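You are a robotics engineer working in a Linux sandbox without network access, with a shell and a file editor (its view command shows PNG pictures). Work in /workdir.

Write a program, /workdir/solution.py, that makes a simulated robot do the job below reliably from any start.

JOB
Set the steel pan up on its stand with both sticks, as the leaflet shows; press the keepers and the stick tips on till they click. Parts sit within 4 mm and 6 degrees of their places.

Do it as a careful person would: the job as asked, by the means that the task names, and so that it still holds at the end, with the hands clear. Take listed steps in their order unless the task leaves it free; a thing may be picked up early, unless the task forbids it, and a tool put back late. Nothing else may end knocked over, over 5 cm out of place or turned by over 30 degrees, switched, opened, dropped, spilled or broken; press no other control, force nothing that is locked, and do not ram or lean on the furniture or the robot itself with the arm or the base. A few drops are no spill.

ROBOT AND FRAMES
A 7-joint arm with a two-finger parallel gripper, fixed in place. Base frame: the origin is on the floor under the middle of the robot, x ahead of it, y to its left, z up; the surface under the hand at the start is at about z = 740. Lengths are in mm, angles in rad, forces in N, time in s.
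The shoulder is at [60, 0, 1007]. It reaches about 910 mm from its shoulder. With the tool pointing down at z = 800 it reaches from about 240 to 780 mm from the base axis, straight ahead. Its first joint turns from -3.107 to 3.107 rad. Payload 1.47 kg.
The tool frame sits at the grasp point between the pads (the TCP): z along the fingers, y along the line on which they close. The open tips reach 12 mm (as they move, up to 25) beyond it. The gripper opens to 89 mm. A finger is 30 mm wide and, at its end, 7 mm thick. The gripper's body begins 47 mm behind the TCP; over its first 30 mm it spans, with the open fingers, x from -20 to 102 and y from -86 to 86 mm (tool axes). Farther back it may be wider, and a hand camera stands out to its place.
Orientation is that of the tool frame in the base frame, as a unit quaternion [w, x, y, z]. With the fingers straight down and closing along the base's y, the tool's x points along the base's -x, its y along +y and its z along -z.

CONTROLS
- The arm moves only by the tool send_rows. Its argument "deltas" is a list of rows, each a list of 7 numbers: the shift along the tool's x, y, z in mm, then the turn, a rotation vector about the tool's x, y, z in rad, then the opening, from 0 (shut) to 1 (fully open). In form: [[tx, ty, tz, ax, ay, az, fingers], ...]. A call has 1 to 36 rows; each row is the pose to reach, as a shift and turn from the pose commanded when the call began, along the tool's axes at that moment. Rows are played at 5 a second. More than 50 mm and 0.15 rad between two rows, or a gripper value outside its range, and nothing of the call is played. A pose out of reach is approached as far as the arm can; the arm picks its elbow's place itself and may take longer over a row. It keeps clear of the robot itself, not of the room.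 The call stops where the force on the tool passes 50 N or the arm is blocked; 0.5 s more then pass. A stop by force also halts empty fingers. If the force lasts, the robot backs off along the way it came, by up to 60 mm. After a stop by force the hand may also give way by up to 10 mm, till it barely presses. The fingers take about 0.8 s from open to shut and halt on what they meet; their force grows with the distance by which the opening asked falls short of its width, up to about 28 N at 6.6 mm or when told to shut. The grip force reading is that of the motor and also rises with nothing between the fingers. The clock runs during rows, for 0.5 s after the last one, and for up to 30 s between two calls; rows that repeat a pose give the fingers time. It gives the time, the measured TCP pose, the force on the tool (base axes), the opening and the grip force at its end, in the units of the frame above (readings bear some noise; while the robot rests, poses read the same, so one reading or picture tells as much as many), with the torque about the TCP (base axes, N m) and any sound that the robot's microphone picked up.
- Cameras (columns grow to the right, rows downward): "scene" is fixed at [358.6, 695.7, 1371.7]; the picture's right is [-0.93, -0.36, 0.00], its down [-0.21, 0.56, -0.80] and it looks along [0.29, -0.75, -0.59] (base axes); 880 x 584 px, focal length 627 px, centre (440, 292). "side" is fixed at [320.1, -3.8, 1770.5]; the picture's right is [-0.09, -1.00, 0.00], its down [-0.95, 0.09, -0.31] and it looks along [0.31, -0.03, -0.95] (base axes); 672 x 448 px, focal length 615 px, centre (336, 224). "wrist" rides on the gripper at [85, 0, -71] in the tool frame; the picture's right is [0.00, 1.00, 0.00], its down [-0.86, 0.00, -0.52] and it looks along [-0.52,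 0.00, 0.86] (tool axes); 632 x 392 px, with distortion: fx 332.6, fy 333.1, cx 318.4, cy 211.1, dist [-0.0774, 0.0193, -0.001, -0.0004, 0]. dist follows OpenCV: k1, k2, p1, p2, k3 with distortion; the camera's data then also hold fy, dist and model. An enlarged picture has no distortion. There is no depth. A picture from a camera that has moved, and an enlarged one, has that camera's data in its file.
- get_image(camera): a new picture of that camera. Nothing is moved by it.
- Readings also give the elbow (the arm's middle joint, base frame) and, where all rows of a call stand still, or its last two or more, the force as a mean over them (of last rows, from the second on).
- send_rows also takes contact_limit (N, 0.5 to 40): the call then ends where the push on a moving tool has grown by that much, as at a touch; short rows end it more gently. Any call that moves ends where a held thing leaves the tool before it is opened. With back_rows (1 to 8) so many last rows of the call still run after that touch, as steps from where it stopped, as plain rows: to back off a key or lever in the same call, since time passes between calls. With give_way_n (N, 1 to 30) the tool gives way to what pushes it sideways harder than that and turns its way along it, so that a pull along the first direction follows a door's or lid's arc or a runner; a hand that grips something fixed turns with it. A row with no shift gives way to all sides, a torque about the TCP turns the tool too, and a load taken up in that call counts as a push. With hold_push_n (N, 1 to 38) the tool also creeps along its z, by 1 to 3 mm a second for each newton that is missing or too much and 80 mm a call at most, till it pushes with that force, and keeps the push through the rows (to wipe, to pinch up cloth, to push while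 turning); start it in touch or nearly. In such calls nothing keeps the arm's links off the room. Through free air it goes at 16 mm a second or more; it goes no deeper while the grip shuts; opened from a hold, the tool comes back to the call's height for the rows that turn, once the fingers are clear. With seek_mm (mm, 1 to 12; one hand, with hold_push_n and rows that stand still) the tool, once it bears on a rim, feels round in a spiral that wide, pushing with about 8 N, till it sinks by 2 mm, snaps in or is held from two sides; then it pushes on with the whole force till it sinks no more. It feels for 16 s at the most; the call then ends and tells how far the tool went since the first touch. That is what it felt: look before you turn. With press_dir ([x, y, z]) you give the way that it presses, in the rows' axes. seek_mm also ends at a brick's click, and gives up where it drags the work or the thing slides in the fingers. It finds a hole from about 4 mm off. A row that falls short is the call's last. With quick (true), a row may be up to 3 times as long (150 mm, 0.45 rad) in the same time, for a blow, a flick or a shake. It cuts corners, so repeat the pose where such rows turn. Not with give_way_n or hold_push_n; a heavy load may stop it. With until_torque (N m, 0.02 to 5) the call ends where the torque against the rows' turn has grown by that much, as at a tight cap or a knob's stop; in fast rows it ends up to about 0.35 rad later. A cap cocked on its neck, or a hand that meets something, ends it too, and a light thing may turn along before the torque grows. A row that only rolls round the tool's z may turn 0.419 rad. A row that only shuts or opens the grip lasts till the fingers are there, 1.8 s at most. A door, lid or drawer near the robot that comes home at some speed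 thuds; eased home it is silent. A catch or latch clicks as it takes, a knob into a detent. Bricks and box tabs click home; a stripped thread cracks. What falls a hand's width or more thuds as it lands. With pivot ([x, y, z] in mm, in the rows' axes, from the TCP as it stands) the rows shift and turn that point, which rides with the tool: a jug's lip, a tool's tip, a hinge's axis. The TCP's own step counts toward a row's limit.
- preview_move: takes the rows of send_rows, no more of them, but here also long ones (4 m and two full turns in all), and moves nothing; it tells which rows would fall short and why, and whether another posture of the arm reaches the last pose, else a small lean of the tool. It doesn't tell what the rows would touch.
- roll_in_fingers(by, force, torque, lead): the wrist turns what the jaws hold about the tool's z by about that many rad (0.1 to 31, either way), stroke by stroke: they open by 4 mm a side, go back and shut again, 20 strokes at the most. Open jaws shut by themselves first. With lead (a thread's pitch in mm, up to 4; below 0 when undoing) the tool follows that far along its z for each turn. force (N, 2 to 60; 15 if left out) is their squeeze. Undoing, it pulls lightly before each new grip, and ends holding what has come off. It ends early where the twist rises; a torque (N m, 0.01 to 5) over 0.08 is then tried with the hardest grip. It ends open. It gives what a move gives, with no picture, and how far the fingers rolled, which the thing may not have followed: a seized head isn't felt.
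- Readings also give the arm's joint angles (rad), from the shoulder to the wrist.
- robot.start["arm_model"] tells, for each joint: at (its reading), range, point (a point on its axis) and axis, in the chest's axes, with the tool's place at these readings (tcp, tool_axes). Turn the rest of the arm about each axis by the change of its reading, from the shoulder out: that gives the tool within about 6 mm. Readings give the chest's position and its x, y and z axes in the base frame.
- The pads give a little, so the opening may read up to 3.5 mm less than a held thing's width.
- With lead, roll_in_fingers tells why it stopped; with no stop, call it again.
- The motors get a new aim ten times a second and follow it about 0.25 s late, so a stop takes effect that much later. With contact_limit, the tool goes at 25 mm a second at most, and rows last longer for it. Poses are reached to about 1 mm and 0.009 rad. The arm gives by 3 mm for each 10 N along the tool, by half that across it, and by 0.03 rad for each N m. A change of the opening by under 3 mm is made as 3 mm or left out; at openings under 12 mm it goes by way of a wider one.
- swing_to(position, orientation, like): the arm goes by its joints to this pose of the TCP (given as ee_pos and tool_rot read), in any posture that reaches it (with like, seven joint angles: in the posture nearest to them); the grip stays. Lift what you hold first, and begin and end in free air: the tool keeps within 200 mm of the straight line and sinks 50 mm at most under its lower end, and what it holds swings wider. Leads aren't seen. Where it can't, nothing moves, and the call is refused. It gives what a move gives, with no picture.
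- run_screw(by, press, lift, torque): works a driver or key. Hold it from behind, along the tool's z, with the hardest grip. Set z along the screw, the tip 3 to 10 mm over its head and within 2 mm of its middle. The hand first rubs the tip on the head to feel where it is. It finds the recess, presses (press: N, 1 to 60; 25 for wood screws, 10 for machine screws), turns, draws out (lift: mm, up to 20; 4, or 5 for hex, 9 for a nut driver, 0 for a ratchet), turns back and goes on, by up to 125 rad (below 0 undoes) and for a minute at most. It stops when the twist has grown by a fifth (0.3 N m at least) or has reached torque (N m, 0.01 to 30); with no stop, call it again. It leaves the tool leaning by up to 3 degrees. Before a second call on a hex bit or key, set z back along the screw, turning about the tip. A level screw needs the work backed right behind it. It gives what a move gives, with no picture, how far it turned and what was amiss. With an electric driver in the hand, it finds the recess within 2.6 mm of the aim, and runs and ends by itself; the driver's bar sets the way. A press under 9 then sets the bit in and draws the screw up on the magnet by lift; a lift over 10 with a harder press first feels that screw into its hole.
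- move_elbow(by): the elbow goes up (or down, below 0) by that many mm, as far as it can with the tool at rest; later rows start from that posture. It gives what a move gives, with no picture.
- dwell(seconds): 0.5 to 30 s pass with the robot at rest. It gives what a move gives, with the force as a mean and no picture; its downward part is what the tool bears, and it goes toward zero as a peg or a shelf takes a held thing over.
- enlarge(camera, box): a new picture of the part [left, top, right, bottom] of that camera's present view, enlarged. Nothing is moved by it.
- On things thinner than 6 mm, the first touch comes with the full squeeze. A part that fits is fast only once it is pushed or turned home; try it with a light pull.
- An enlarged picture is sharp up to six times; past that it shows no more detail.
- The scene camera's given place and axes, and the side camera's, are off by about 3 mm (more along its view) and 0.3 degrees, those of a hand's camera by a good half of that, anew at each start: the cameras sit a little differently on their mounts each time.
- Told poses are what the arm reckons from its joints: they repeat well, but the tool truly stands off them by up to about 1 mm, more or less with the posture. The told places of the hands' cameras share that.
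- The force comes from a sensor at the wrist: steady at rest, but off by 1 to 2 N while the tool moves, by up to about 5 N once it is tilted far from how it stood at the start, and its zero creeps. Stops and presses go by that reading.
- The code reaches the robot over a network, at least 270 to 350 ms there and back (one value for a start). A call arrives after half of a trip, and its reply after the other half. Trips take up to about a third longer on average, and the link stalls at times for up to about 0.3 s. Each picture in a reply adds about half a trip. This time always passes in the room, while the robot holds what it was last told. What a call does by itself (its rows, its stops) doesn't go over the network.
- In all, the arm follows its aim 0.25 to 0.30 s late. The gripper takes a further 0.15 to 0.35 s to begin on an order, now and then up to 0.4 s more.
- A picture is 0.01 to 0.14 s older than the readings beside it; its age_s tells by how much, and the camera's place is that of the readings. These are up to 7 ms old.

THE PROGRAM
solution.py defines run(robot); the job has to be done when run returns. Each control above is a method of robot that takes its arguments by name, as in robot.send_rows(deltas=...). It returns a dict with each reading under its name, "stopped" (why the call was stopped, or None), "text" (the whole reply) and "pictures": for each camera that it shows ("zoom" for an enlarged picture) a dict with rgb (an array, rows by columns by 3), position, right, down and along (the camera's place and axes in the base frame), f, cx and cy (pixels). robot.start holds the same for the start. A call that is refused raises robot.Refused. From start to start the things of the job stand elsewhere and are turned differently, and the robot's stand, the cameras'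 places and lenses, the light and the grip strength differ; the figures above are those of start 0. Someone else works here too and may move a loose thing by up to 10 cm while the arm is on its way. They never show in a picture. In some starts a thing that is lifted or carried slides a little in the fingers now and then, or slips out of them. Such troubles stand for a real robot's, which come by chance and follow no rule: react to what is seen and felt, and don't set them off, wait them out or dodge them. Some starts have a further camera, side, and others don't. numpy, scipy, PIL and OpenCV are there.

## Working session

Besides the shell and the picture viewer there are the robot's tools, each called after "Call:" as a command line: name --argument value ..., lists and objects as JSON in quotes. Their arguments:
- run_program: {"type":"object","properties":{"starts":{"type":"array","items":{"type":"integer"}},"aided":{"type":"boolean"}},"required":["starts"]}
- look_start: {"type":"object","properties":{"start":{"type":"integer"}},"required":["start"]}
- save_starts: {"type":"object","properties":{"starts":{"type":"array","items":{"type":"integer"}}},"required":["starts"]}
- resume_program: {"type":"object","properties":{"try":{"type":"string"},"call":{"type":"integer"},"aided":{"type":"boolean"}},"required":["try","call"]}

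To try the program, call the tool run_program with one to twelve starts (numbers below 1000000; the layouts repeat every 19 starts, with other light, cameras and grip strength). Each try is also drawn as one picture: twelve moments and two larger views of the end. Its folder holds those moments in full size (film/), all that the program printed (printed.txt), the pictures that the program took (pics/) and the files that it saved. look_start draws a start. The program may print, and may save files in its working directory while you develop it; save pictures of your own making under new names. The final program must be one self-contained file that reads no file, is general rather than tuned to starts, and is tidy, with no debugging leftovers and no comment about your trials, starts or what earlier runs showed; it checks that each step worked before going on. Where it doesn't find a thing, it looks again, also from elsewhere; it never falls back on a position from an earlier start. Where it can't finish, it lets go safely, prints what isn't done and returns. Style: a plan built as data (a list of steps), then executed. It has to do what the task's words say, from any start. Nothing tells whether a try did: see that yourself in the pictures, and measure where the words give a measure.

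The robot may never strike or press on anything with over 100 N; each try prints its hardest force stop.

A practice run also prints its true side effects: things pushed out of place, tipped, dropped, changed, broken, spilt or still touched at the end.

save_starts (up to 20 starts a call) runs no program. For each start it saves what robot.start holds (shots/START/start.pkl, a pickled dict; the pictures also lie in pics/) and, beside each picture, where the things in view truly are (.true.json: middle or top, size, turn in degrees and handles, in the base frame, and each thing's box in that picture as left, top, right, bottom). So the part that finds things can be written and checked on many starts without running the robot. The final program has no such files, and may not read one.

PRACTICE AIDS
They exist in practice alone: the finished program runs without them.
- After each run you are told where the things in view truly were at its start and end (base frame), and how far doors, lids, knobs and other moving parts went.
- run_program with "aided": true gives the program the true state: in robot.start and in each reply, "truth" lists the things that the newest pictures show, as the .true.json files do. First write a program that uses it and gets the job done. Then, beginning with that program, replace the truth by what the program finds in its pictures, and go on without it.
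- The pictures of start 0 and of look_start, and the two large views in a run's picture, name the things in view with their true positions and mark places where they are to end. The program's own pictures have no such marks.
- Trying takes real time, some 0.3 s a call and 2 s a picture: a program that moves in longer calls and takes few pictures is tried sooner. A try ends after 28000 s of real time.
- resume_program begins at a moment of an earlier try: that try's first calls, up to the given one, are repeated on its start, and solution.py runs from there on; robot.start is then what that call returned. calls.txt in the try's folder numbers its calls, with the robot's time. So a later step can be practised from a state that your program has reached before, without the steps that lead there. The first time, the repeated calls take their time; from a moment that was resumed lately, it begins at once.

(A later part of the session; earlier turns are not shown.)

```bash
cd /workdir; cat src/10_geom.py src/20_fit.py
```

```text
from dataclasses import dataclass, replace
from functools import cache, cached_property
from itertools import product

import cv2
import numpy as np
from scipy import ndimage
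from scipy.spatial.transform import Rotation

DEG = np.pi / 180
UP = np.array([0.0, 0.0, 1.0])
inv = np.linalg.inv


# ---------------------------------------------------------------- poses (4 x 4, mm)

def shift(x=0.0, y=0.0, z=0.0):
    T = np.eye(4)
    T[:3, 3] = x, y, z
    return T


def turn(x=0.0, y=0.0, z=0.0):
    T = np.eye(4)
    T[:3, :3] = Rotation.from_rotvec([x, y, z]).as_matrix()
    return T


def twist(v):
    """The pose given by a shift and a rotation vector."""
    return shift(*v[:3]) @ turn(*v[3:6])


def untwist(T):
    return np.r_[T[:3, 3], Rotation.from_matrix(T[:3, :3]).as_rotvec()]


def apply(T, points):
    return np.asarray(points, float) @ T[:3, :3].T + T[:3, 3]


def unit(vector):
    return vector / max(np.linalg.norm(vector), 1e-9)


def heading(T):
    return np.arctan2(T[1, 0], T[0, 0])


def wrap(angle, period=2 * np.pi):
    return (angle + period / 2) % period - period / 2


def hand(head=0.0, tilt=0.0):
    """Fingers down, the camera towards the heading, then tilted to point that way."""
    return turn(z=head) @ turn(y=-tilt) @ turn(x=np.pi)


# ---------------------------------------------------------------- shapes

class Solid:
    """A body swept through rings (half x, half y, z), square or round, as a mesh."""

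    def __init__(self, rings, sides=4, at=np.eye(4), corner=0.0):
        if corner:
            a = (np.arange(4)[:, None] + np.linspace(0.01, 0.99, 5)).ravel() * np.pi / 2
            arc, radius = np.c_[np.cos(a), np.sin(a)], corner / np.array(rings[1][:2])
            unit, sides = np.sign(arc) * (1 - radius) + arc * radius, len(a)
        elif sides == 4:
            unit = np.array([[1, 1], [-1, 1], [-1, -1], [1, -1]], float)
        else:
            a = np.arange(sides) * 2 * np.pi / sides
            unit = np.c_[np.cos(a), np.sin(a)]
        rings = np.array(rings, float)
        local = np.concatenate([np.c_[unit * r[:2], np.full(sides, r[2])] for r in rings])
        self.points = apply(at, local)
        self.at = at
        self.low, self.high = local.min(0), local.max(0)
        i = np.arange((len(rings) - 1) * sides)
        nxt = i - i % sides + (i + 1) % sides
        self.quads = np.c_[i, nxt, nxt + sides, i + sides]
        closed = np.allclose(rings[0], rings[-1])
        first = 0 if closed else sides
        self.edges = np.r_[np.c_[i, nxt, i, (i - sides) % len(i)][first:], np.c_[nxt, nxt + sides, i, nxt]]


def block(hx, hy, z0, z1, bevel=0.0, sides=4, at=np.eye(4), corner=0.0):
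    top = [(hx, hy, z1 - bevel), (hx - bevel, hy - bevel, z1)] if bevel else [(hx, hy, z1)]
    return Solid([(0, 0, z0), (hx, hy, z0), *top, (0, 0, z1)], sides, at, corner)


def sleeve(outer, inner, z0, z1, mouth, sides=4, at=np.eye(4)):
    """A wall round a hole whose upper rim is bevelled by mouth."""
    flare = (inner[0] + mouth, inner[1] + mouth)
    return Solid([(*outer, z0), (*outer, z1), (*flare, z1), (*inner, z1 - mouth), (*inner, z0), (*outer, z0)],
                 sides, at)


class Shape:
    """Some solids taken as one rigid thing."""

    def __init__(self, *solids):
        self.solids = solids
        v0 = np.cumsum([0] + [len(s.points) for s in solids])
        f0 = np.cumsum([0] + [len(s.quads) for s in solids])
        self.points = P = np.concatenate([s.points for s in solids])
        self.quads = Q = np.concatenate([s.quads + v for s, v in zip(solids, v0)])
        edges = np.concatenate([s.edges + [v, v, f, f] for s, v, f in zip(solids, v0, f0)])
        normals = np.cross(P[Q[:, 2]] - P[Q[:, 0]], P[Q[:, 3]] - P[Q[:, 1]])
        self.normals = normals / np.linalg.norm(normals, axis=1, keepdims=True)
        self.edges = edges
        self.crease = np.sum(self.normals[edges[:, 2]] * self.normals[edges[:, 3]], 1) < np.cos(32 * DEG)
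        self.triangles = np.r_[Q[:, :3], Q[:, [0, 2, 3]]]
        self.middle, self.size = (P.min(0) + P.max(0)) / 2, np.ptp(P, axis=0).max()

    @cached_property
    def skin(self):
        """Points all over the surface, and the same points a little inside it."""
        spacing = np.clip(self.size / 12, 3, 7)
        points, normals = [], []
        for (a, b, c, d), normal in zip(self.points[self.quads], self.normals):
            counts = [int(max(np.linalg.norm(p), np.linalg.norm(q)) / spacing) + 2
                      for p, q in ((b - a, c - d), (d - a, c - b))]
            u, v = [g.reshape(-1, 1) for g in np.meshgrid(*[np.linspace(0, 1, n) for n in counts])]
            points.append((a + (b - a) * u) * (1 - v) + (d + (c - d) * u) * v)
            normals.append(np.tile(normal, (len(u), 1)))
        points, normals = np.concatenate(points), np.concatenate(normals)
        keep = np.unique(np.floor(points / spacing * 1.3), axis=0, return_index=True)[1]
        return points[keep], points[keep] - 1.5 * normals[keep]

    def hides(self, T, points):
        """Which of the points lie behind this shape; T and the points are in a camera's frame."""
        A, B, C = apply(T, self.points)[self.triangles].transpose(1, 0, 2)
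        duals = np.stack([np.cross(B, C), np.cross(C, A), np.cross(A, B)])
        volume = np.sum(A * duals[0], 1)
        facing = volume < -1e-3
        weights = (duals[:, facing] / volume[facing, None]) @ points.T
        nearer = weights.sum(0) > 1 + 0.6 / np.linalg.norm(points, axis=1)
        return ((weights.min(0) >= 0) & nearer).any(0)


# ---------------------------------------------------------------- pictures

TINTS = {"table": (0.0, 0.0), "grey": (0.32, 0.02), "wood": (0.57, -0.36), "yellow": (0.57, -1.0),
         "green": (-0.33, -0.3), "orange": (0.95, -0.68), "red": (1.25, -0.05), "blue": (-0.4, 0.45)}
COLOURS = [*TINTS, "black", "unseen"]
UNSEEN = COLOURS.index("unseen")


def codes(colours):
    return [COLOURS.index(colour) for colour in colours]


def colour_share(labels, colours):
    """The share of the labels in sight that are one of the colours."""
    labels = np.concatenate(labels)
    return np.isin(labels, codes(colours)).sum() / ((labels != UNSEEN).sum() + 2)


class View:
    """A picture with its camera's pose and lens."""

    def __init__(self, picture):
        self.rgb = np.asarray(picture["rgb"], np.float32)
        self.size = np.array(self.rgb.shape[1::-1])
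        self.pose = shift(*picture["position"])
        axes = np.c_[picture["right"], picture["down"], picture["along"]]
        self.pose[:3, :3] = Rotation.from_matrix(axes).as_matrix()
        self.focal = np.array([picture["f"], picture.get("fy", picture["f"])], float)
        self.centre = np.array([picture["cx"], picture["cy"]], float) - 0.5
        self.dist = np.array(picture.get("dist", np.zeros(5)), float)
        self.covers = []

    def pixels(self, points):
        """Where points given in the camera's frame show."""
        x, y = np.clip(points[:, :2] / np.maximum(points[:, 2:], 1.0), -3, 3).T
        k1, k2, p1, p2, k3 = self.dist
        r = x * x + y * y
        gain = 1 + r * (k1 + r * (k2 + r * k3))
        bent = np.c_[x * gain + 2 * p1 * x * y + p2 * (r + 2 * x * x), y * gain + 2 * p2 * x * y + p1 * (r + 2 * y * y)]
        return bent * self.focal + self.centre

    def project(self, points):
        return self.pixels(apply(inv(self.pose), np.atleast_2d(points)))

    def inside(self, pixels, margin=0):
        return ((pixels >= margin) & (pixels <= self.size - 1 - margin)).all(1)

    @cached_property
    def labels(self):
        """The colour of each pixel, judged against the table's so that the light doesn't matter."""
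        light = np.log(cv2.blur(self.rgb, (3, 3)) + 6)
        tint = np.dstack([light[..., 0] - light[..., 1], light[..., 2] - light[..., 1], light.max(2)])
        teal = (tint[..., 0] < -0.14) & (tint[..., 1] > -0.28)
        tint -= np.median(tint[teal], 0) if teal.any() else 0
        labels = np.argmin([np.hypot(tint[..., 0] - a, tint[..., 1] - b) for a, b in TINTS.values()], 0)
        labels[(labels == COLOURS.index("grey")) & (tint[..., 2] < -0.35)] = COLOURS.index("black")
        for shape, T in self.covers:
            labels[self.mask(shape, T, 3)] = UNSEEN
        return labels.astype(np.uint8)

    def mask(self, shape, T, grow):
        """The pixels that a shape covers; T is its pose in the camera's frame."""
        mask = np.zeros(self.rgb.shape[:2], np.uint8)
        for quad in self.pixels(apply(T, shape.points))[shape.quads]:
            cv2.fillConvexPoly(mask, np.rint(quad).astype(np.int32), 1)
        return cv2.dilate(mask, np.ones((2 * grow + 1,) * 2, np.uint8)) > 0

    def light_at(self, points):
        return ndimage.map_coordinates(np.log(self.rgb.max(2) + 6), self.project(points).T[::-1], order=1)

    def labels_at(self, points, labels=None):
        pixels = np.rint(self.project(points)).astype(int)
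        seen = self.inside(pixels)
        found = np.full(len(pixels), UNSEEN)
        found[seen] = (self.labels if labels is None else labels)[pixels[seen, 1], pixels[seen, 0]]
        return found


# ---------------------------------------------------------------- fitting shapes to the edges in pictures

class Trace:
    """The visible edges of a shape in one view, cut into pieces, and the picture's edges across each piece."""

    def __init__(self, view, shape, T, reach, others=(), colours=COLOURS):
        self.view = view
        points = apply(T, shape.points)
        front = np.sum((shape.normals @ T[:3, :3].T) * points[shape.quads[:, 0]], 1) < 0
        a, b = front[shape.edges[:, 2]], front[shape.edges[:, 3]]
        drawn = (a != b) | (a & shape.crease)
        ends, outline = shape.edges[drawn, :2], (a != b)[drawn]
        pixels = view.pixels(points)
        length = np.linalg.norm(pixels[ends[:, 1]] - pixels[ends[:, 0]], axis=1)
        count = np.where(length > 1.5, np.clip(np.ceil(length / 12), 1, 80), 0).astype(int)
        edge = np.repeat(np.arange(len(ends)), count)
        share = (np.arange(len(edge)) - np.repeat(np.cumsum(count) - count, count) + 0.5) / count[edge]
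        start, run = points[ends[edge, 0]], points[ends[edge, 1]] - points[ends[edge, 0]]
        middle = start + run * share[:, None]
        at = view.pixels(middle)
        seen = view.inside(at, 4) & (middle[:, 2] > 20)
        for cover, place in [(shape, T), *view.covers, *others]:
            seen[seen] = ~cover.hides(place, middle[seen])
        edge, middle, self.at = edge[seen], middle[seen], at[seen]
        along = view.pixels(middle + run[seen] * 0.5 / count[edge, None]) - self.at
        half = np.linalg.norm(along, axis=1)
        self.across = np.c_[along[:, 1], -along[:, 0]] / np.maximum(half, 1e-6)[:, None]
        self.weight = np.minimum(half / 6, 1)
        self.outline = outline[edge]
        self.points = apply(inv(T), middle)
        self.ends, self.share = ends[edge], share[seen]
        self.scale = view.focal[0] / middle[:, 2]
        self.span = int(np.clip(reach * np.median(self.scale), 4, 60)) + 3 if len(edge) else 4
        self.steps = np.arange(-self.span, self.span + 1.0)
        self.peaks = np.zeros((len(edge), len(self.steps)))
        self.places = self.peaks + self.steps
        if len(edge):
            self.scan(along, colours)

    def scan(self, along, colours):
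        """Find the picture's edges across each piece; those beside one of the colours count for more."""
        grid = self.at[:, None] + self.steps[:, None] * self.across[:, None]
        lines = [(grid + along[:, None] * t).astype(np.float32) for t in np.linspace(-0.8, 0.8, 7)]
        colour = np.mean([cv2.remap(self.view.rgb, line, None, cv2.INTER_LINEAR, borderMode=cv2.BORDER_REPLICATE)
                          for line in lines], 0)
        slope = ndimage.gaussian_filter1d(np.sqrt(colour + 8), 0.8, axis=1, order=1, mode="nearest")
        slope = np.linalg.norm(slope, axis=2)
        before, after = np.roll(slope, 1, 1), np.roll(slope, -1, 1)
        peak = (slope > before) & (slope >= after)
        peak[:, [0, -1]] = False
        self.places += peak * 0.5 * (before - after) / np.minimum(before - 2 * slope + after, -1e-9)
        labels = cv2.remap(self.view.labels, lines[3], None, cv2.INTER_NEAREST, borderMode=cv2.BORDER_REPLICATE)
        beside = ndimage.maximum_filter1d(np.isin(labels, codes([*colours, "unseen"])), 7, axis=1)
        self.peaks = peak * np.where(beside, 1, 0.45) * slope ** 2 / (slope ** 2 + 0.25 ** 2)

    def offsets(self, T):
        return np.sum((self.view.pixels(apply(T, self.points)) - self.at) * self.across, 1)


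def solve(traces, slopes, x, sigma, search):
    """The change of the parameters x that lays the traces best on the pictures' edges."""
    span = max(t.span for t in traces)

    def stack(name):
        return np.concatenate([np.pad(getattr(t, name), [(0, 0), (span - t.span,) * 2]) for t in traces])

    peaks, places = stack("peaks"), stack("places")
    weight = np.concatenate([t.weight for t in traces])
    scale = np.concatenate([t.scale for t in traces])
    J = slopes * sigma
    rows = np.arange(len(J))[:, None]
    fine = np.maximum(0.7, 0.2 * scale)[:, None]

    def pull(step, width):
        miss = places - (J @ step)[:, None]
        belief = peaks * np.exp(-0.5 * (miss / width) ** 2)
        total = belief.sum(1)
        return (belief * places).sum(1) / (total + 1e-9), belief.max(1), total / (total + 0.15)

    def refine(step, widths):
        for width in widths:
            target, _, trust = pull(step, fine * width)
            w = weight * trust / (2 * fine[:, 0] * width) ** 2
            step = np.linalg.solve((J.T * w) @ J + np.eye(len(x)), (J.T * w) @ target - x / sigma)
        return step

    def merit(step):
        return weight @ pull(step, fine * 1.3)[1] - 0.5 * np.sum((step + x / sigma) ** 2)

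    steps = [refine(np.zeros(len(x)), (2, 1.4, 1, 1))]
    if search:
        blur = max(1.0, span / 12)
        table = ndimage.gaussian_filter1d(ndimage.maximum_filter1d(peaks, int(2 * blur) | 1, axis=1), blur, axis=1)
        table[:, [0, -1]] = 0
        draws = np.random.default_rng(0).normal(size=(len(x), 3000)) * np.linspace(0.2, 1.2, 3000)
        score = weight @ table[rows, np.clip(np.rint(J @ draws).astype(int) + span, 0, 2 * span)]
        steps += [refine(draws[:, k], (4, 3, 2, 1.4, 1, 1)) for k in np.argsort(-score)[:6]]
    step = max(steps, key=merit)
    return step * sigma, pull(step, fine * 2)[1]


def align(items, place, sigma, reach, colours=COLOURS):
    """Fit parameters of spread sigma; place(x) gives the pose of each (view, shape, others) in its camera's frame.

    Returns the parameters, the share of the edges that the pictures bear out, and the length of these less that
    of the others."""
    sigma = np.asarray(sigma, float)
    x = np.zeros(len(sigma))
    for k in range(3):
        traces = [Trace(view, shape, T, reach if k == 0 else reach / 3, others, colours)
                  for (view, shape, others), T in zip(items, place(x))]
        outline = np.concatenate([t.weight * t.outline for t in traces])
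        if outline.sum() < 2:
            return x, 0.0, 0.0
        slopes = np.array([np.concatenate([t.offsets(T) for t, T in zip(traces, place(x + d))]) / d.sum()
                           for d in np.diag(sigma * 0.02)]).T
        step, support = solve(traces, slopes, x, sigma, k == 0)
        x = x + step
    edges, seen = np.concatenate([t.weight for t in traces]), support > 0.3
    return x, max(w @ seen / max(w.sum(), 6) for w in (outline, edges)), edges @ (2 * seen - 1)
```

```bash
cd /workdir; cat src/30_parts.py src/40_arm.py
```

```text
# ---------------------------------------------------------------- the parts (origin: middle of the underside)

def rod(radius, z0, z1, bevel=0.0, at=np.eye(4)):
    return block(radius, radius, z0, z1, bevel, 20, at)


SOCKETS = [shift(112, 0, 20), shift(-112, 0, 20)]
HOLDERS = [shift(148, -38, 20), shift(-148, -38, 20)]
POST_SLEEVES = [shift(-90, 0, 12), shift(-30, 0, 12)]
STICK_SLEEVES = [shift(35, 0, 12), shift(90, 0, 12)]
HALVES = [turn(), turn(z=np.pi)]
UPRIGHT, ON_FACE, ON_EDGE, UPSIDE_DOWN = turn(), turn(y=np.pi / 2), turn(x=np.pi / 2), turn(x=np.pi)
POST_HEIGHT, STICK_HEIGHT, PIN_HEIGHT, SLOT_FLOOR = 166.0, 135.0, 86.0, 140.0

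PLINTH = Shape(block(164.85, 57.7, 0, 19.2),
               *[sleeve((14, 19), (8.35, 13.35), 0, 32, 1.5, at=T) for T in SOCKETS],
               *[sleeve((10.4, 10.4), (5.4, 5.4), 0, 30, 1.6, 20, T) for T in HOLDERS])
RACK = Shape(block(110, 32, 0, 11.2),
             *[sleeve((16, 21), (8.6, 13.7), 0, 23.5, 1.5, at=T) for T in POST_SLEEVES],
             *[sleeve((11.4, 11.4), (5.5, 5.5), 0, 24, 1.6, 20, T) for T in STICK_SLEEVES])
POST = Shape(Solid([(0, 0, 0), (6.8, 11.8, 0), (8, 13, 1.2), (8, 13, SLOT_FLOOR), (0, 0, SLOT_FLOOR)]),
             *[Solid([(0, 0, SLOT_FLOOR), (8, 4.25, SLOT_FLOOR), (8, 4.25, 163.5), (6.7, 1.9, POST_HEIGHT),
                      (0, 0, POST_HEIGHT)], at=shift(y=y)) for y in (-8.75, 8.75)])
EYE = [(16, 20, 0), (16, 20, 12), (10.3, 15.3, 12), (8.8, 13.75, 10.4), (8.8, 13.75, 1.6), (10.3, 15.3, 0), (16, 20, 0)]
BRACE = Shape(block(96, 11.65, 0, 11.6), *[Solid(EYE, at=T @ shift(112)) for T in HALVES])
DRUM = Solid([(0, 0, 0), (90, 90, 0), (90, 90, 54.7), (90.9, 90.9, 55), (90.9, 90.9, 56), (89, 89, 58.3), (0, 0, 43)], 48)
PIN = [(0, 0, 92.7), (3.5, 3.5, 92.7), (3.5, 3.5, 123), (5.2, 5.2, 123), (6.7, 6.7, 124.5), (6.7, 6.7, 127), (0, 0, 127)]
PAN = Shape(DRUM, *[block(1.2, 12, 56, 102, at=T @ shift(91.5)) for T in HALVES],
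            *[Solid(PIN, 12, T @ shift(z=PIN_HEIGHT) @ turn(y=np.pi / 2)) for T in HALVES])
KEEPER = Shape(Solid([(0, 0, 11.5), (8.3, 13.3, 11.5), (8.3, 13.3, 0), (11.4, 16.4, 0), (11.4, 16.4, 16.8), (0, 0, 16.8)]))
STICK = Shape(Solid([(0, 0, 0), (3.8, 3.8, 0), (5, 5, 1.2), (5, 5, 133.8), (3.8, 3.8, STICK_HEIGHT),
                     (0, 0, STICK_HEIGHT)], 20))
TIP = Shape(Solid([(0, 0, 16.3), (5.2, 5.2, 16.3), (5.2, 5.2, 0), (9.5, 9.5, 0), (9.5, 9.5, 17.3), (7.1, 7.1, 19.7),
                   (0, 0, 21)], 20))


def tip_depth(opening):
    """How far the fingers reach beyond the TCP."""
    return np.sqrt(55 ** 2 - (opening / 2 - 9) ** 2) - 29.85


def fingers(opening):
    solids = []
    for half in HALVES:
        at = half @ shift(0, opening / 2, tip_depth(opening)) @ turn(x=-np.pi / 2)
        solids += [block(14.7, 18.7, 0, 2, at=at @ shift(y=19.2), corner=2.75),
                   block(16, 19.5, 2, 7, at=at @ shift(y=19.5), corner=2.8),
                   block(7.5, 20, 7, 14, at=at @ shift(y=30.6))]
    return Shape(*solids)


def knuckles(opening):
    return [block(14, opening / 2 + 23, -24, tip_depth(opening) - 38), block(14, min(86, opening / 2 + 48), -55, -24)]


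HAND_BODY = [block(25, 54, -77, -47), block(38, 55, -150, -77), block(45, 45, -290, -150),
             block(12, 22, -125, -77, at=shift(-50)), block(34, 20, -104, -62, at=shift(74))]


@dataclass(eq=False)
class Grip:
    pose: np.ndarray             # of the tool, in the thing's frame
    width: float                 # between the pads
    cost: float = 0.0


def side_grips(head, width, half, slants):
    """Grips for a thing that is not upright. It has a face half from its axis, towards head, which it may lie on.

    A slant is the fingers' angle from the thing's downward axis, the height on it that they reach to, and a cost."""
    grips = []
    for angle, end, cost in slants:
        for camera in HALVES:
            tool = hand(0, angle * DEG) @ camera
            x, _, z = apply(tool, fingers(width).points).T
            reach = z.min() if angle < 90 else z.max() if angle > 90 else 0
            pose = turn(z=head) @ shift(half - 1.2 - x.max() if angle < 180 else 0, 0, end - reach) @ tool
            grips.append(Grip(pose, width, 150 + cost))
    return grips


@dataclass(eq=False)
class Kind:
    """A sort of thing: its looks, and the ways to hold it."""
    name: str
    shape: Shape
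    colours: tuple
    turns: list                  # turns about its upright that leave it the same
    grips: list = ()
    rests: list = (UPRIGHT,)     # the ways it can lie on a level top
    mark: tuple = ()             # points and their colours, which tell how it is turned
    hollow: bool = False         # whether it is a cap, open at its underside
    soft: bool = False

    @property
    def sag(self):
        """How far it can slide down in the fingers and still be held."""
        return min(0.7 * np.ptp(self.shape.points[:, 2]), 42)

    def resting(self, rest):
        """The pose in which it lies that way on the plane z = 0, its middle over the origin."""
        T = rest @ shift(*-self.shape.middle)
        return shift(z=-apply(T, self.shape.points)[:, 2].min()) @ T

    def with_low_grips(self):
        """Add grips that get at a small thing from all sides and from aslant, however it lies."""
        for rest, head, tilt in product(self.rests, (0, 90, 180, 270), (0, 30, 45, 58)):
            if head and abs(rest[2, 2]) > 0.5 and len(self.turns) > 2:
                continue
            lying, tool = turn(z=head * DEG) @ self.resting(rest), hand(0, tilt * DEG)
            width = round(np.ptp(apply(lying, self.shape.points)[:, 1]))
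            x, _, z = min(apply(tool, fingers(width).points), key=lambda point: point[2])
            self.grips.append(Grip(inv(lying) @ shift(-x if tilt else 0, 0, 2 - z) @ tool, width, 200 + tilt))
        return self


ALL_ROUND = [turn(z=a * DEG) for a in range(0, 360, 15)]
METAL = ("grey", "black", "wood", "red")
POST_SLANTS = [(35, 85, 60), (45, 62, 0), (55, 62, 0), (45, 100, 120),
               (90, 76, 0), (90, 45, 30), (90, 110, 30), (90, 14, 80), (90, 148, 80), (130, 104, 120), (130, 50, 160)]
STICK_SLANTS = [(35, 55, 10), (45, 55, 0), (55, 55, 0), (45, 90, 80),
                (90, 68, 0), (90, 35, 20), (90, 100, 20), (90, 10, 50), (90, 125, 50), (130, 90, 80), (130, 40, 100)]
KEEPER_SLANTS = [(35, 1.2, 0), (55, 1.2, 0), (90, 8.4, 0), (125, 15.6, 0), (145, 15.6, 0), (180, 14, 0)]
TIP_SLANTS = [(35, -8, 0), (55, -11, 0), (90, 9, 0), (125, 24, 0), (145, 22, 0), (180, 18, 0)]

PLINTH_KIND = Kind("plinth", PLINTH, ("black",), HALVES,
                   mark=(np.concatenate([s.points[20:60] for s in PLINTH.solids[3:]]), ("wood", "yellow", "orange")))
RACK_KIND = Kind("rack", RACK, ("wood", "yellow", "blue"), HALVES)
POST_KIND = Kind("fork post", POST, ("yellow",), HALVES,
                 [*[Grip(shift(z=148) @ hand(np.pi / 2, a * DEG) @ shift(z=-6), 16, 0.6 * a) for a in range(0, 50, 7)],
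                  *side_grips(0, 26, 8, POST_SLANTS), *side_grips(np.pi / 2, 16, 13, POST_SLANTS)],
                 [UPRIGHT, ON_FACE, ON_EDGE])
BRACE_KIND = Kind("brace", BRACE, ("green",), HALVES,
                  [Grip(shift(x, 0, z) @ hand(0, a * DEG), 24, cost) for a, z, x, cost in
                   ((27, 30.5, 25, 0), (27, 30.5, -15, 60), (10, 28.5, 0, 80), (10, 28.5, 45, 90), (10, 28.5, -45, 90))])
PAN_KIND = Kind("pan", PAN, METAL, HALVES,
                [Grip(shift(x, 21.4, 92.5) @ hand(-np.pi / 2), 2.4, cost) for x, cost in ((-91.5, 0), (91.5, 60))],
                mark=(np.array([[x * side, 0, PIN_HEIGHT] for x in range(98, 127, 2) for side in (1, -1)]), METAL))
KEEPER_KIND = Kind("keeper", KEEPER, ("black",), HALVES,
                   [Grip(shift(z=27.5) @ hand(), 33), Grip(shift(z=27.5) @ hand(np.pi / 2), 23, 80),
                    *side_grips(0, 33, 11.4, KEEPER_SLANTS), *side_grips(np.pi / 2, 23, 16.4, KEEPER_SLANTS)],
                   [UPRIGHT, ON_FACE, ON_EDGE, UPSIDE_DOWN], hollow=True).with_low_grips()
STICK_KIND = Kind("stick", STICK, ("wood", "blue"), ALL_ROUND,
                  [*[Grip(shift(z=119) @ hand(0, a * DEG) @ shift(z=-6), 10, 0.5 * a) for a in (0, 8, 16, 24)],
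                   *side_grips(0, 10, 5, STICK_SLANTS)],
                  [ON_FACE], (np.array([[0, 0, z] for z in range(15, 45, 3)]), ("blue",)))
TIP_KIND = Kind("stick tip", TIP, ("orange",), ALL_ROUND,
                [Grip(shift(z=28) @ hand(), 19), *side_grips(0, 19, 9.5, TIP_SLANTS)],
                [UPRIGHT, ON_FACE, UPSIDE_DOWN], hollow=True, soft=True).with_low_grips()
COUNTS = {PAN_KIND: 1, BRACE_KIND: 1, POST_KIND: 2, STICK_KIND: 2, KEEPER_KIND: 2, TIP_KIND: 2}
RACK_SEATS = {POST_KIND: POST_SLEEVES, STICK_KIND: STICK_SLEEVES}


@dataclass(eq=False)
class Thing:
    kind: Kind
    pose: np.ndarray
    seat: np.ndarray = None      # its place on the plinth, once it is mounted

    @property
    def middle(self):
        return apply(self.pose, self.kind.shape.middle)

    @property
    def racked(self):
        return self.kind in RACK_SEATS and self.seat is None and self.pose[2, 2] > 0.97

    def mark_shown(self, views):
        points, colours = self.kind.mark
        return colour_share([view.labels_at(apply(self.pose, points)) for view in views], colours)

    def hollow_shown(self, views):
        """How much darker than its rim the hole shows, in each view that faces it."""
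        points = self.kind.shape.skin[0]
        rim = points[points[:, 2] == 0]
        return [np.median(view.light_at(apply(self.pose, 0.92 * rim)))
                - np.percentile(view.light_at(apply(self.pose, 0.4 * rim)), 25)
                for view in views if unit((self.pose - view.pose)[:3, 3]) @ self.pose[:3, 2] > 0.3]


# ---------------------------------------------------------------- the arm

class Trouble(Exception):
    """A step did not go as planned."""


FULL_OPENING = 89.0
SHOULDER = np.array([60.0, 0.0, 1007.0])
POSTURE = [0, 0, 0, 1.7, 0, 1.4, 0]


def between(A, B, share):
    step = untwist(inv(A) @ B)
    return A @ twist(step * share)


def divide(poses, step, angle=0.13):
    """Poses along the straight lines through these, at most a step apart; the first one is left out."""
    out = []
    for A, B in zip(poses, poses[1:]):
        move = untwist(inv(A) @ B)
        count = int(np.ceil(max(np.linalg.norm(move[:3]) / step, np.linalg.norm(move[3:]) / angle, 1)))
        out += [A @ twist(move * k / count) for k in range(1, count + 1)]
    return out


class Arm:
    """The robot's controls in terms of poses in the base frame, and its newest readings."""

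    def __init__(self, robot):
        self.robot = robot
        self.clicked = False
        self.note(robot.start)
        self.aim = self.pose         # the pose last commanded
        self.opening = self.width    # the opening last commanded

    def note(self, reply):
        w, x, y, z = reply["tool_rot"]
        self.pose = shift(*reply["ee_pos"]) @ turn(*Rotation.from_quat([x, y, z, w]).as_rotvec())
        self.width = reply["gripper_width"]
        self.force = np.array(reply["contact_force"], float)
        self.joints = np.array(reply["joint angles"], float)
        self.clicked |= any(line.startswith("heard") and ("snap" in line or "click" in line)
                            for line in reply["text"].splitlines())

    @property
    def wrist_flipped(self):
        return abs(self.joints[4]) > 2.3 or self.joints[5] < -0.2

    @property
    def elbow_aside(self):
        return abs(self.joints[2]) > 1.2

    def play(self, poses, **options):
        """Go through the poses, a row each; returns why the arm stopped early, if it did."""
        for first in range(0, len(poses), 36):
            batch = poses[first:first + 36]
            rows = [[*untwist(inv(self.aim) @ T).tolist(), self.opening / FULL_OPENING] for T in batch]
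            reply = self.robot.send_rows(deltas=rows, **options)
            self.note(reply)
            if reply["stopped"] or "out of reach" in reply["text"]:
                self.aim = self.pose
                return reply["stopped"] or "the pose is out of reach"
            pressing = self.force[2] > 2
            self.aim = batch[-1] if pressing else between(batch[-1], self.pose, 0.3)
        return None

    def move(self, *poses, step=40.0, **options):
        return self.play(divide([self.aim, *poses], step), **options)

    def grip(self, opening):
        self.opening = opening
        for _ in range(5):
            if not self.play([self.aim] * 2):
                return

    def swing(self, T):
        x, y, z, w = Rotation.from_matrix(T[:3, :3]).as_quat()
        try:
            self.note(self.robot.swing_to(position=T[:3, 3].tolist(), orientation=[w, x, y, z], like=POSTURE))
        except self.robot.Refused as refusal:
            print(f"The arm keeps its posture: {refusal}")
        self.aim = self.pose
```

```bash
cd /workdir; cat src/50_scene.py src/55_strays.py
```

```text
# ---------------------------------------------------------------- knowing where things are

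CELL = 2.5
GRID = np.stack(np.meshgrid(np.arange(250, 950, CELL), np.arange(-620, 620, CELL), indexing="ij"), -1)
LYING_FLAT = (3, 3, 0.5, 0.002, 0.002, 0.04)
STANDING_LOOSE = (1.2, 1.2, 0.5, 0.012, 0.012, 0.03)


def cells_of(points):
    """The grid's indices of the cells under these points."""
    index = np.rint((points[..., :2] - GRID[0, 0]) / CELL).astype(int)
    return tuple(np.moveaxis(np.clip(index, 0, np.array(GRID.shape[:2]) - 1), -1, 0))


def top_view(views, labels, z, colours):
    """How surely each cell of the grid, taken at height z, shows one of the colours."""
    points = np.c_[GRID.reshape(-1, 2), np.full(GRID.size // 2, z)]
    votes, total = 0.0, 1e-3
    for view, image in zip(views, labels):
        found = view.labels_at(points, image)
        rays = points - view.pose[:3, 3]
        weight = (rays[:, 2] ** 2 / np.sum(rays ** 2, 1)) ** 4 * (found != UNSEEN)
        votes = votes + weight * np.array([np.isin(found, codes(c)) for c in colours])
        total = total + weight
    return (votes / total).reshape(-1, *GRID.shape[:2]).astype(np.float32)


def likely_poses(kind, views, labels, table):
    """Upright poses on the table, best first, at which the outline of a kind of thing fits its colour."""
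    like, bare = top_view(views, labels, table + 0.8 * kind.shape.solids[0].high[2], [kind.colours, ["table"]])
    radius = np.linalg.norm(kind.shape.points[:, :2], axis=1).max()
    yaws = np.zeros(1) if kind in (PAN_KIND, TIP_KIND) else np.arange(0, np.pi, 6 / radius)
    half, scores = int(radius / CELL) + 7, []
    for yaw in yaws:
        inside = np.zeros((2 * half + 1,) * 2, np.uint8)
        for quad in apply(turn(z=yaw), kind.shape.points)[kind.shape.quads][..., 1::-1]:
            cv2.fillConvexPoly(inside, np.rint((quad / CELL + half) * 16).astype(np.int32), 1, shift=4)
        ring = cv2.dilate(inside, np.ones((11, 11), np.uint8)) - cv2.dilate(inside, np.ones((5, 5), np.uint8))
        scores.append(cv2.filter2D(like - bare, -1, inside / inside.sum())
                      + cv2.filter2D(bare, -1, ring / ring.sum()) - 1)
    score, best = np.max(scores, 0), np.argmax(scores, 0)
    for _ in range(4):
        cell = np.unravel_index(score.argmax(), score.shape)
        if score[cell] < 0.15:
            return
        yield shift(*GRID[cell], table) @ turn(z=yaws[best[cell]])
        score[np.linalg.norm(GRID - GRID[cell], axis=2) < max(15, 0.3 * radius)] = -1


class Scene:
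    """The wrist camera, and the things that it has found."""

    def __init__(self, arm):
        self.arm = arm
        self.error = np.eye(4)       # of the camera's told pose on the hand
        self.mount = None            # its true pose there
        self.things = []
        self.plinth = None
        self.table = 740.0
        self.clutter = np.zeros((0, 3))
        self.ground = np.zeros(GRID.shape[:2], bool)     # the cells that are known to be table

    def look(self):
        view = View(self.arm.robot.get_image(camera="wrist")["pictures"]["wrist"])
        view.tool, view.opening = self.arm.pose, self.arm.width
        view.mount = self.mount = self.error @ inv(view.tool) @ view.pose
        view.pose = view.tool @ view.mount
        view.covers = [(Shape(*fingers(view.opening).solids, knuckles(view.opening)[0]), inv(view.mount))]
        return view

    def calibrate(self, views):
        """Find how the camera truly sits on the hand, from the fingers in its pictures."""
        def error(x):
            return views[0].mount @ twist(x) @ inv(views[0].mount)

        for view in views:
            view.covers = []
        x, support, _ = align([(view, fingers(view.opening), ()) for view in views],
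                              lambda x: [inv(error(x) @ view.mount) for view in views], [1, 1, 2, .002, .002, .002], 4)
        if support > 0.5:
            self.error = error(x) @ self.error

    def fit(self, thing, views, spread, reach, frame=None):
        """Fit a thing to the views; returns its new pose and, as align does, how well they bear it out.

        spread is how far it may have shifted and turned, in the given frame or else in its own."""
        frame = thing.pose if frame is None else frame
        local = inv(frame) @ thing.pose
        items = [(view, thing.kind.shape, [(other.kind.shape, inv(view.pose) @ other.pose)
                                           for other in self.things if other is not thing]) for view in views]
        x, support, merit = align(items, lambda x: [inv(view.pose) @ frame @ twist(x) @ local for view in views],
                                  spread, reach, thing.kind.colours)
        pose = frame @ twist(x) @ local
        if len(thing.kind.turns) > 2:
            pose = pose @ turn(z=-heading(inv(thing.pose) @ pose))
        return pose, support, merit

    def shows(self, thing, views):
        """The share of a thing's visible surface that has its colour in the views."""
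        found = []
        for view in views:
            points = apply(thing.pose, thing.kind.shape.skin[1])
            points = points[::1 + len(points) // 300]
            for other in self.things:
                if other is not thing:
                    points = points[~other.kind.shape.hides(inv(view.pose) @ other.pose, apply(inv(view.pose), points))]
            found.append(view.labels_at(points))
        return colour_share(found, thing.kind.colours)

    def locate(self, thing, views, spread, reach, frame=None):
        """Bring a thing's pose up to date if the views show it near there, and tell whether they do."""
        before = thing.pose
        thing.pose, support, _ = self.fit(thing, views, spread, reach, frame)
        if support < 0.55 or self.shows(thing, views) < np.interp(support, (0.55, 0.85, 0.9), (0.5, 0.2, 0)):
            thing.pose = before
            return False
        if thing is self.plinth:
            thing.pose = shift(*thing.pose[:2, 3], self.table) @ turn(z=heading(thing.pose))
            for part in self.mounted():
                part.pose = thing.pose @ inv(before) @ part.pose
        return True

    def seated(self, part, seat):
        """The pose at a seat on the plinth that is turned most like the part."""
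        home = self.plinth.pose @ seat
        return home @ min(part.kind.turns, key=lambda T: abs(heading(inv(part.pose) @ home @ T)))

    def mounted(self):
        return [t for t in self.things if t.seat is not None]

    def loose(self, kind):
        return [t for t in self.things if t.seat is None and t.kind is kind]

    def missing(self, kind):
        return sum(t.kind is kind for t in self.things) < COUNTS.get(kind, 1)

    def unexplained(self, views, wholly=True):
        """The views' colour labels with the known things blanked, wholly or but for what may lie on their bodies."""
        images = [view.labels.copy() for view in views]
        for view, image in zip(views, images):
            for thing in self.things:
                for number, solid in enumerate(thing.kind.shape.solids):
                    mask = view.mask(solid, inv(view.pose) @ thing.pose, 2)
                    if not wholly and number == 0:
                        mask &= np.isin(image, codes(thing.kind.colours))
                    image[mask] = UNSEEN
        return images

    def search(self, kind, views):
        """Add the missing things of a kind that stand upright on the table."""
        height = 3 if kind in (PLINTH_KIND, PAN_KIND) else 0.7
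        spread = (4, 4, height, 0.002, 0.002, 0.04 if kind.shape.size > 100 else 0.2)
        for pose in likely_poses(kind, views, self.unexplained(views), self.table) if self.missing(kind) else ():
            turned = [Thing(kind, pose @ turn(z=a * DEG)) for a in range(0, 360, 2 if kind is PAN_KIND else 180)]
            thing = max(turned, key=lambda t: t.mark_shown(views) if kind.mark else self.fit(t, views, spread, 9)[2])
            if self.missing(kind) and self.locate(thing, views, spread, 9):
                self.things.append(thing)

    def search_rack(self, views):
        """Add the rack, and the posts and sticks that stand in it."""
        self.things = [t for t in self.things if not t.racked]
        self.search(RACK_KIND, views)
        for rack, (kind, seats) in product(self.loose(RACK_KIND), RACK_SEATS.items()):
            for seat in seats:
                thing = Thing(kind, rack.pose @ seat)
                if self.missing(kind) and self.locate(thing, views, STANDING_LOOSE, 4):
                    self.things.append(thing)

    def map_clutter(self, views):
        """Take whatever is neither table nor a known thing for a steep heap to keep away from."""
        images = [view.labels.copy() for view in views]
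        for image, blanked in zip(images, self.unexplained(views)):
            image[image != blanked] = COLOURS.index("table")
        bare, other = top_view(views, images, self.table, [["table"], COLOURS[1:-1]])
        self.ground[1:-1, 1:-1] = ndimage.binary_fill_holes(self.ground | (bare > 0.05))[1:-1, 1:-1]
        height = 1.5 * CELL * ndimage.distance_transform_edt(bare < 0.05)
        keep = (height > 10) & (height < 260) & ndimage.maximum_filter(other > 0.95, 41)
        keep[np.arange(len(keep)) % 4 > 0] = keep[:, np.arange(keep.shape[1]) % 4 > 0] = False
        self.clutter = np.c_[GRID[keep], self.table + height[keep]]

    def find_plinth(self, views):
        """Find the plinth, with what is mounted on it, where it was or else anywhere."""
        if self.plinth and self.locate(self.plinth, views, LYING_FLAT, 8):
            return True
        parts, others = self.mounted(), [t for t in self.things if t.seat is None and t is not self.plinth]
        self.things = []
        self.search(PLINTH_KIND, views)
        found = bool(self.things)
        if found:
            self.plinth = self.things[0]
            self.table = self.plinth.pose[2, 3] if abs(self.plinth.pose[2, 3] - self.table) > 4 else self.table
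            for part in parts:
                part.pose = self.plinth.pose @ part.seat
        self.things = [self.plinth, *parts, *others] if self.plinth else []
        return found

    def survey(self, views):
        """Keep the things that are still where they were; at first, find them as they are laid out."""
        for thing in [t for t in self.things if t.seat is None and t is not self.plinth and not t.racked]:
            if not self.locate(thing, views, (1, 1, 0.3, 0.002, 0.002, 0.01), 4, shift(*thing.middle)):
                self.things.remove(thing)
        if self.missing(RACK_KIND):
            self.search_rack(views)
        if not self.ground.any():
            for kind in (PAN_KIND, BRACE_KIND, KEEPER_KIND, TIP_KIND):
                self.search(kind, views)
        self.map_clutter(views)

    def obstacles(self, *skip):
        points = [apply(t.pose, t.kind.shape.skin[0]) for t in self.things if t not in skip]
        return np.concatenate([self.clutter, *points])

    def hidden(self, points, camera):
        """The share of the points that known things hide from a camera."""
        local = apply(inv(camera), points)
        return np.any([t.kind.shape.hides(inv(camera) @ t.pose, local) for t in self.things], 0).mean()

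    def clearance(self, points=np.zeros((0, 3))):
        """How far each cell is from the table's edge and from the points."""
        free = self.ground.copy()
        free[cells_of(points)] = False
        return CELL * ndimage.distance_transform_edt(free)


# ---------------------------------------------------------------- things that have fallen or been moved

def patches(scene, kind, views):
    """The middles of the patches in space that show a kind's colours and belong to nothing known.

    Those of about its size come first, and those with the bare table all round them."""
    cells, heights = GRID[::2, ::2], np.arange(6, 150, 8)
    points = np.stack(np.broadcast_arrays(cells[..., :1], cells[..., 1:], scene.table + heights), -1)
    found = np.array([view.labels_at(points.reshape(-1, 3), image).reshape(points.shape[:3])
                      for view, image in zip(views, scene.unexplained(views, False))])
    hits = np.isin(found, codes(kind.colours)).sum(0)
    misses = (found != UNSEEN).sum(0) - hits
    inland = scene.clearance()[::2, ::2, None]
    weight = np.where(hits > 1, hits >= 3 * misses, 0.3 * (hits > misses) * (heights == heights[0])) * (inland > 0)
    groups, count = ndimage.label(weight > 0, np.ones((3, 3, 3)))
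    sizes, plain = [ndimage.sum(w, groups, np.arange(1, count + 1)) for w in (weight, weight * (inland > heights))]
    usual = len(kind.shape.skin[0]) * np.clip(kind.shape.size / 12, 3, 7) ** 2 / 80
    merits = np.minimum(sizes, usual ** 2 / sizes) * (0.05 + plain / sizes) * (sizes > usual / 25)
    for group in np.argsort(-merits)[:5]:
        if merits[group]:
            yield np.average(points[groups == group + 1], 0, weight[groups == group + 1])


def outline_fits(scene, kind, centre, views):
    """Some poses near a point, best first, in which a kind of thing stays within its colours in all the views."""
    rng, maps = np.random.default_rng(0), []
    for image in scene.unexplained(views, False):
        own, unseen = [ndimage.distance_transform_edt(~np.isin(image, codes(c))) for c in (kind.colours, ["unseen"])]
        maps.append(np.minimum(own, unseen + 4))
    inner = [Shape(solid).skin[1] for solid in kind.shape.solids]
    sample = np.concatenate([rng.choice(points, 20 if number else 50) for number, points in enumerate(inner)])
    sample -= kind.shape.middle
    rests = {id(rest): rest for rest in (UPRIGHT, *kind.rests)}.values()
    starts = np.array([shift(*centre) @ turn(z=a * DEG) @ rest for rest in rests for a in range(0, 360, 30)])

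    def misfit(poses):
        points = np.einsum("nij,kj->nki", poses[:, :3, :3], sample) + poses[:, None, :3, 3]
        cost = np.maximum(scene.table - points[..., 2], 0).max(1)
        cost += 60 / kind.shape.size * (1 - np.sum(poses[:, 2, :3] * starts[:, 2, :3], 1)) * 20
        for view, distance in zip(views, maps):
            pixels = np.clip(np.rint(view.project(points.reshape(-1, 3))), 0, view.size - 1).astype(int)
            scale = np.linalg.norm(centre - view.pose[:3, 3]) / view.focal[0]
            off = np.where(view.inside(pixels, 1), distance[pixels[:, 1], pixels[:, 0]], 4) * scale
            cost += np.sqrt(1 + off).reshape(len(poses), -1).mean(1) * 6 / len(views)
        return cost

    poses, costs = starts.copy(), misfit(starts)
    for size in np.geomspace(1, 0.04, 400):
        step = rng.normal(size=6) * (rng.random(6) < 0.5) * ([5 + kind.shape.size / 15] * 3 + [0.25] * 3)
        tried = poses @ twist(step * size)
        new = misfit(tried)
        poses[new < costs], costs = tried[new < costs], np.minimum(new, costs)
    kept = []
    for pose in poses[np.argsort(costs)]:
        if all(np.trace((inv(other) @ pose @ T)[:3, :3]) < 2.3 for other in kept for T in kind.turns):
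            kept.append(pose)
    return [pose @ shift(*-kind.shape.middle) for pose in kept[:8]]


def settled(thing, table):
    """A thing's pose with a face exactly level, and exactly on the table, if it is nearly so."""
    pose, middle = thing.pose, thing.middle
    if len(thing.kind.turns) > 2:
        pose = pose @ turn(z=np.arctan2(-pose[2, 1], -pose[2, 0]))
    face = pose[:3, :3] @ unit(np.rint(pose[2, :3]))
    if np.linalg.norm(np.cross(face, UP)) * thing.kind.shape.size < 4:
        pose = shift(*middle) @ turn(*np.cross(face, UP)) @ shift(*-middle) @ pose
    height = apply(pose, thing.kind.shape.points)[:, 2].min() - table
    return shift(z=-height) @ pose if height < 2.5 else pose


def identify(scene, kind, centre, views):
    """The thing near a point, in whatever way it lies, or None if the views don't bear one out."""
    options = []
    for pose in outline_fits(scene, kind, centre, views):
        thing = Thing(kind, pose)
        for spread in (3, 1.5):
            angle = spread * min(0.06, 2 / kind.shape.size)
            thing.pose, support, merit = scene.fit(thing, views, [spread] * 3 + [angle] * 3, 3 * spread, shift(*thing.middle))
        if kind.mark:
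            merit *= 1 + thing.mark_shown(views)
        if kind.hollow:
            merit *= np.interp(max(thing.hollow_shown(views), default=0.2), (0, 0.4), (0.7, 1.3))
        if support > 0.7 and scene.shows(thing, views) > 0.5:
            options.append((merit, thing))
    if not options:
        return None
    thing = max(options, key=lambda option: option[0])[1]
    thing.pose = settled(thing, scene.table)
    return thing
```

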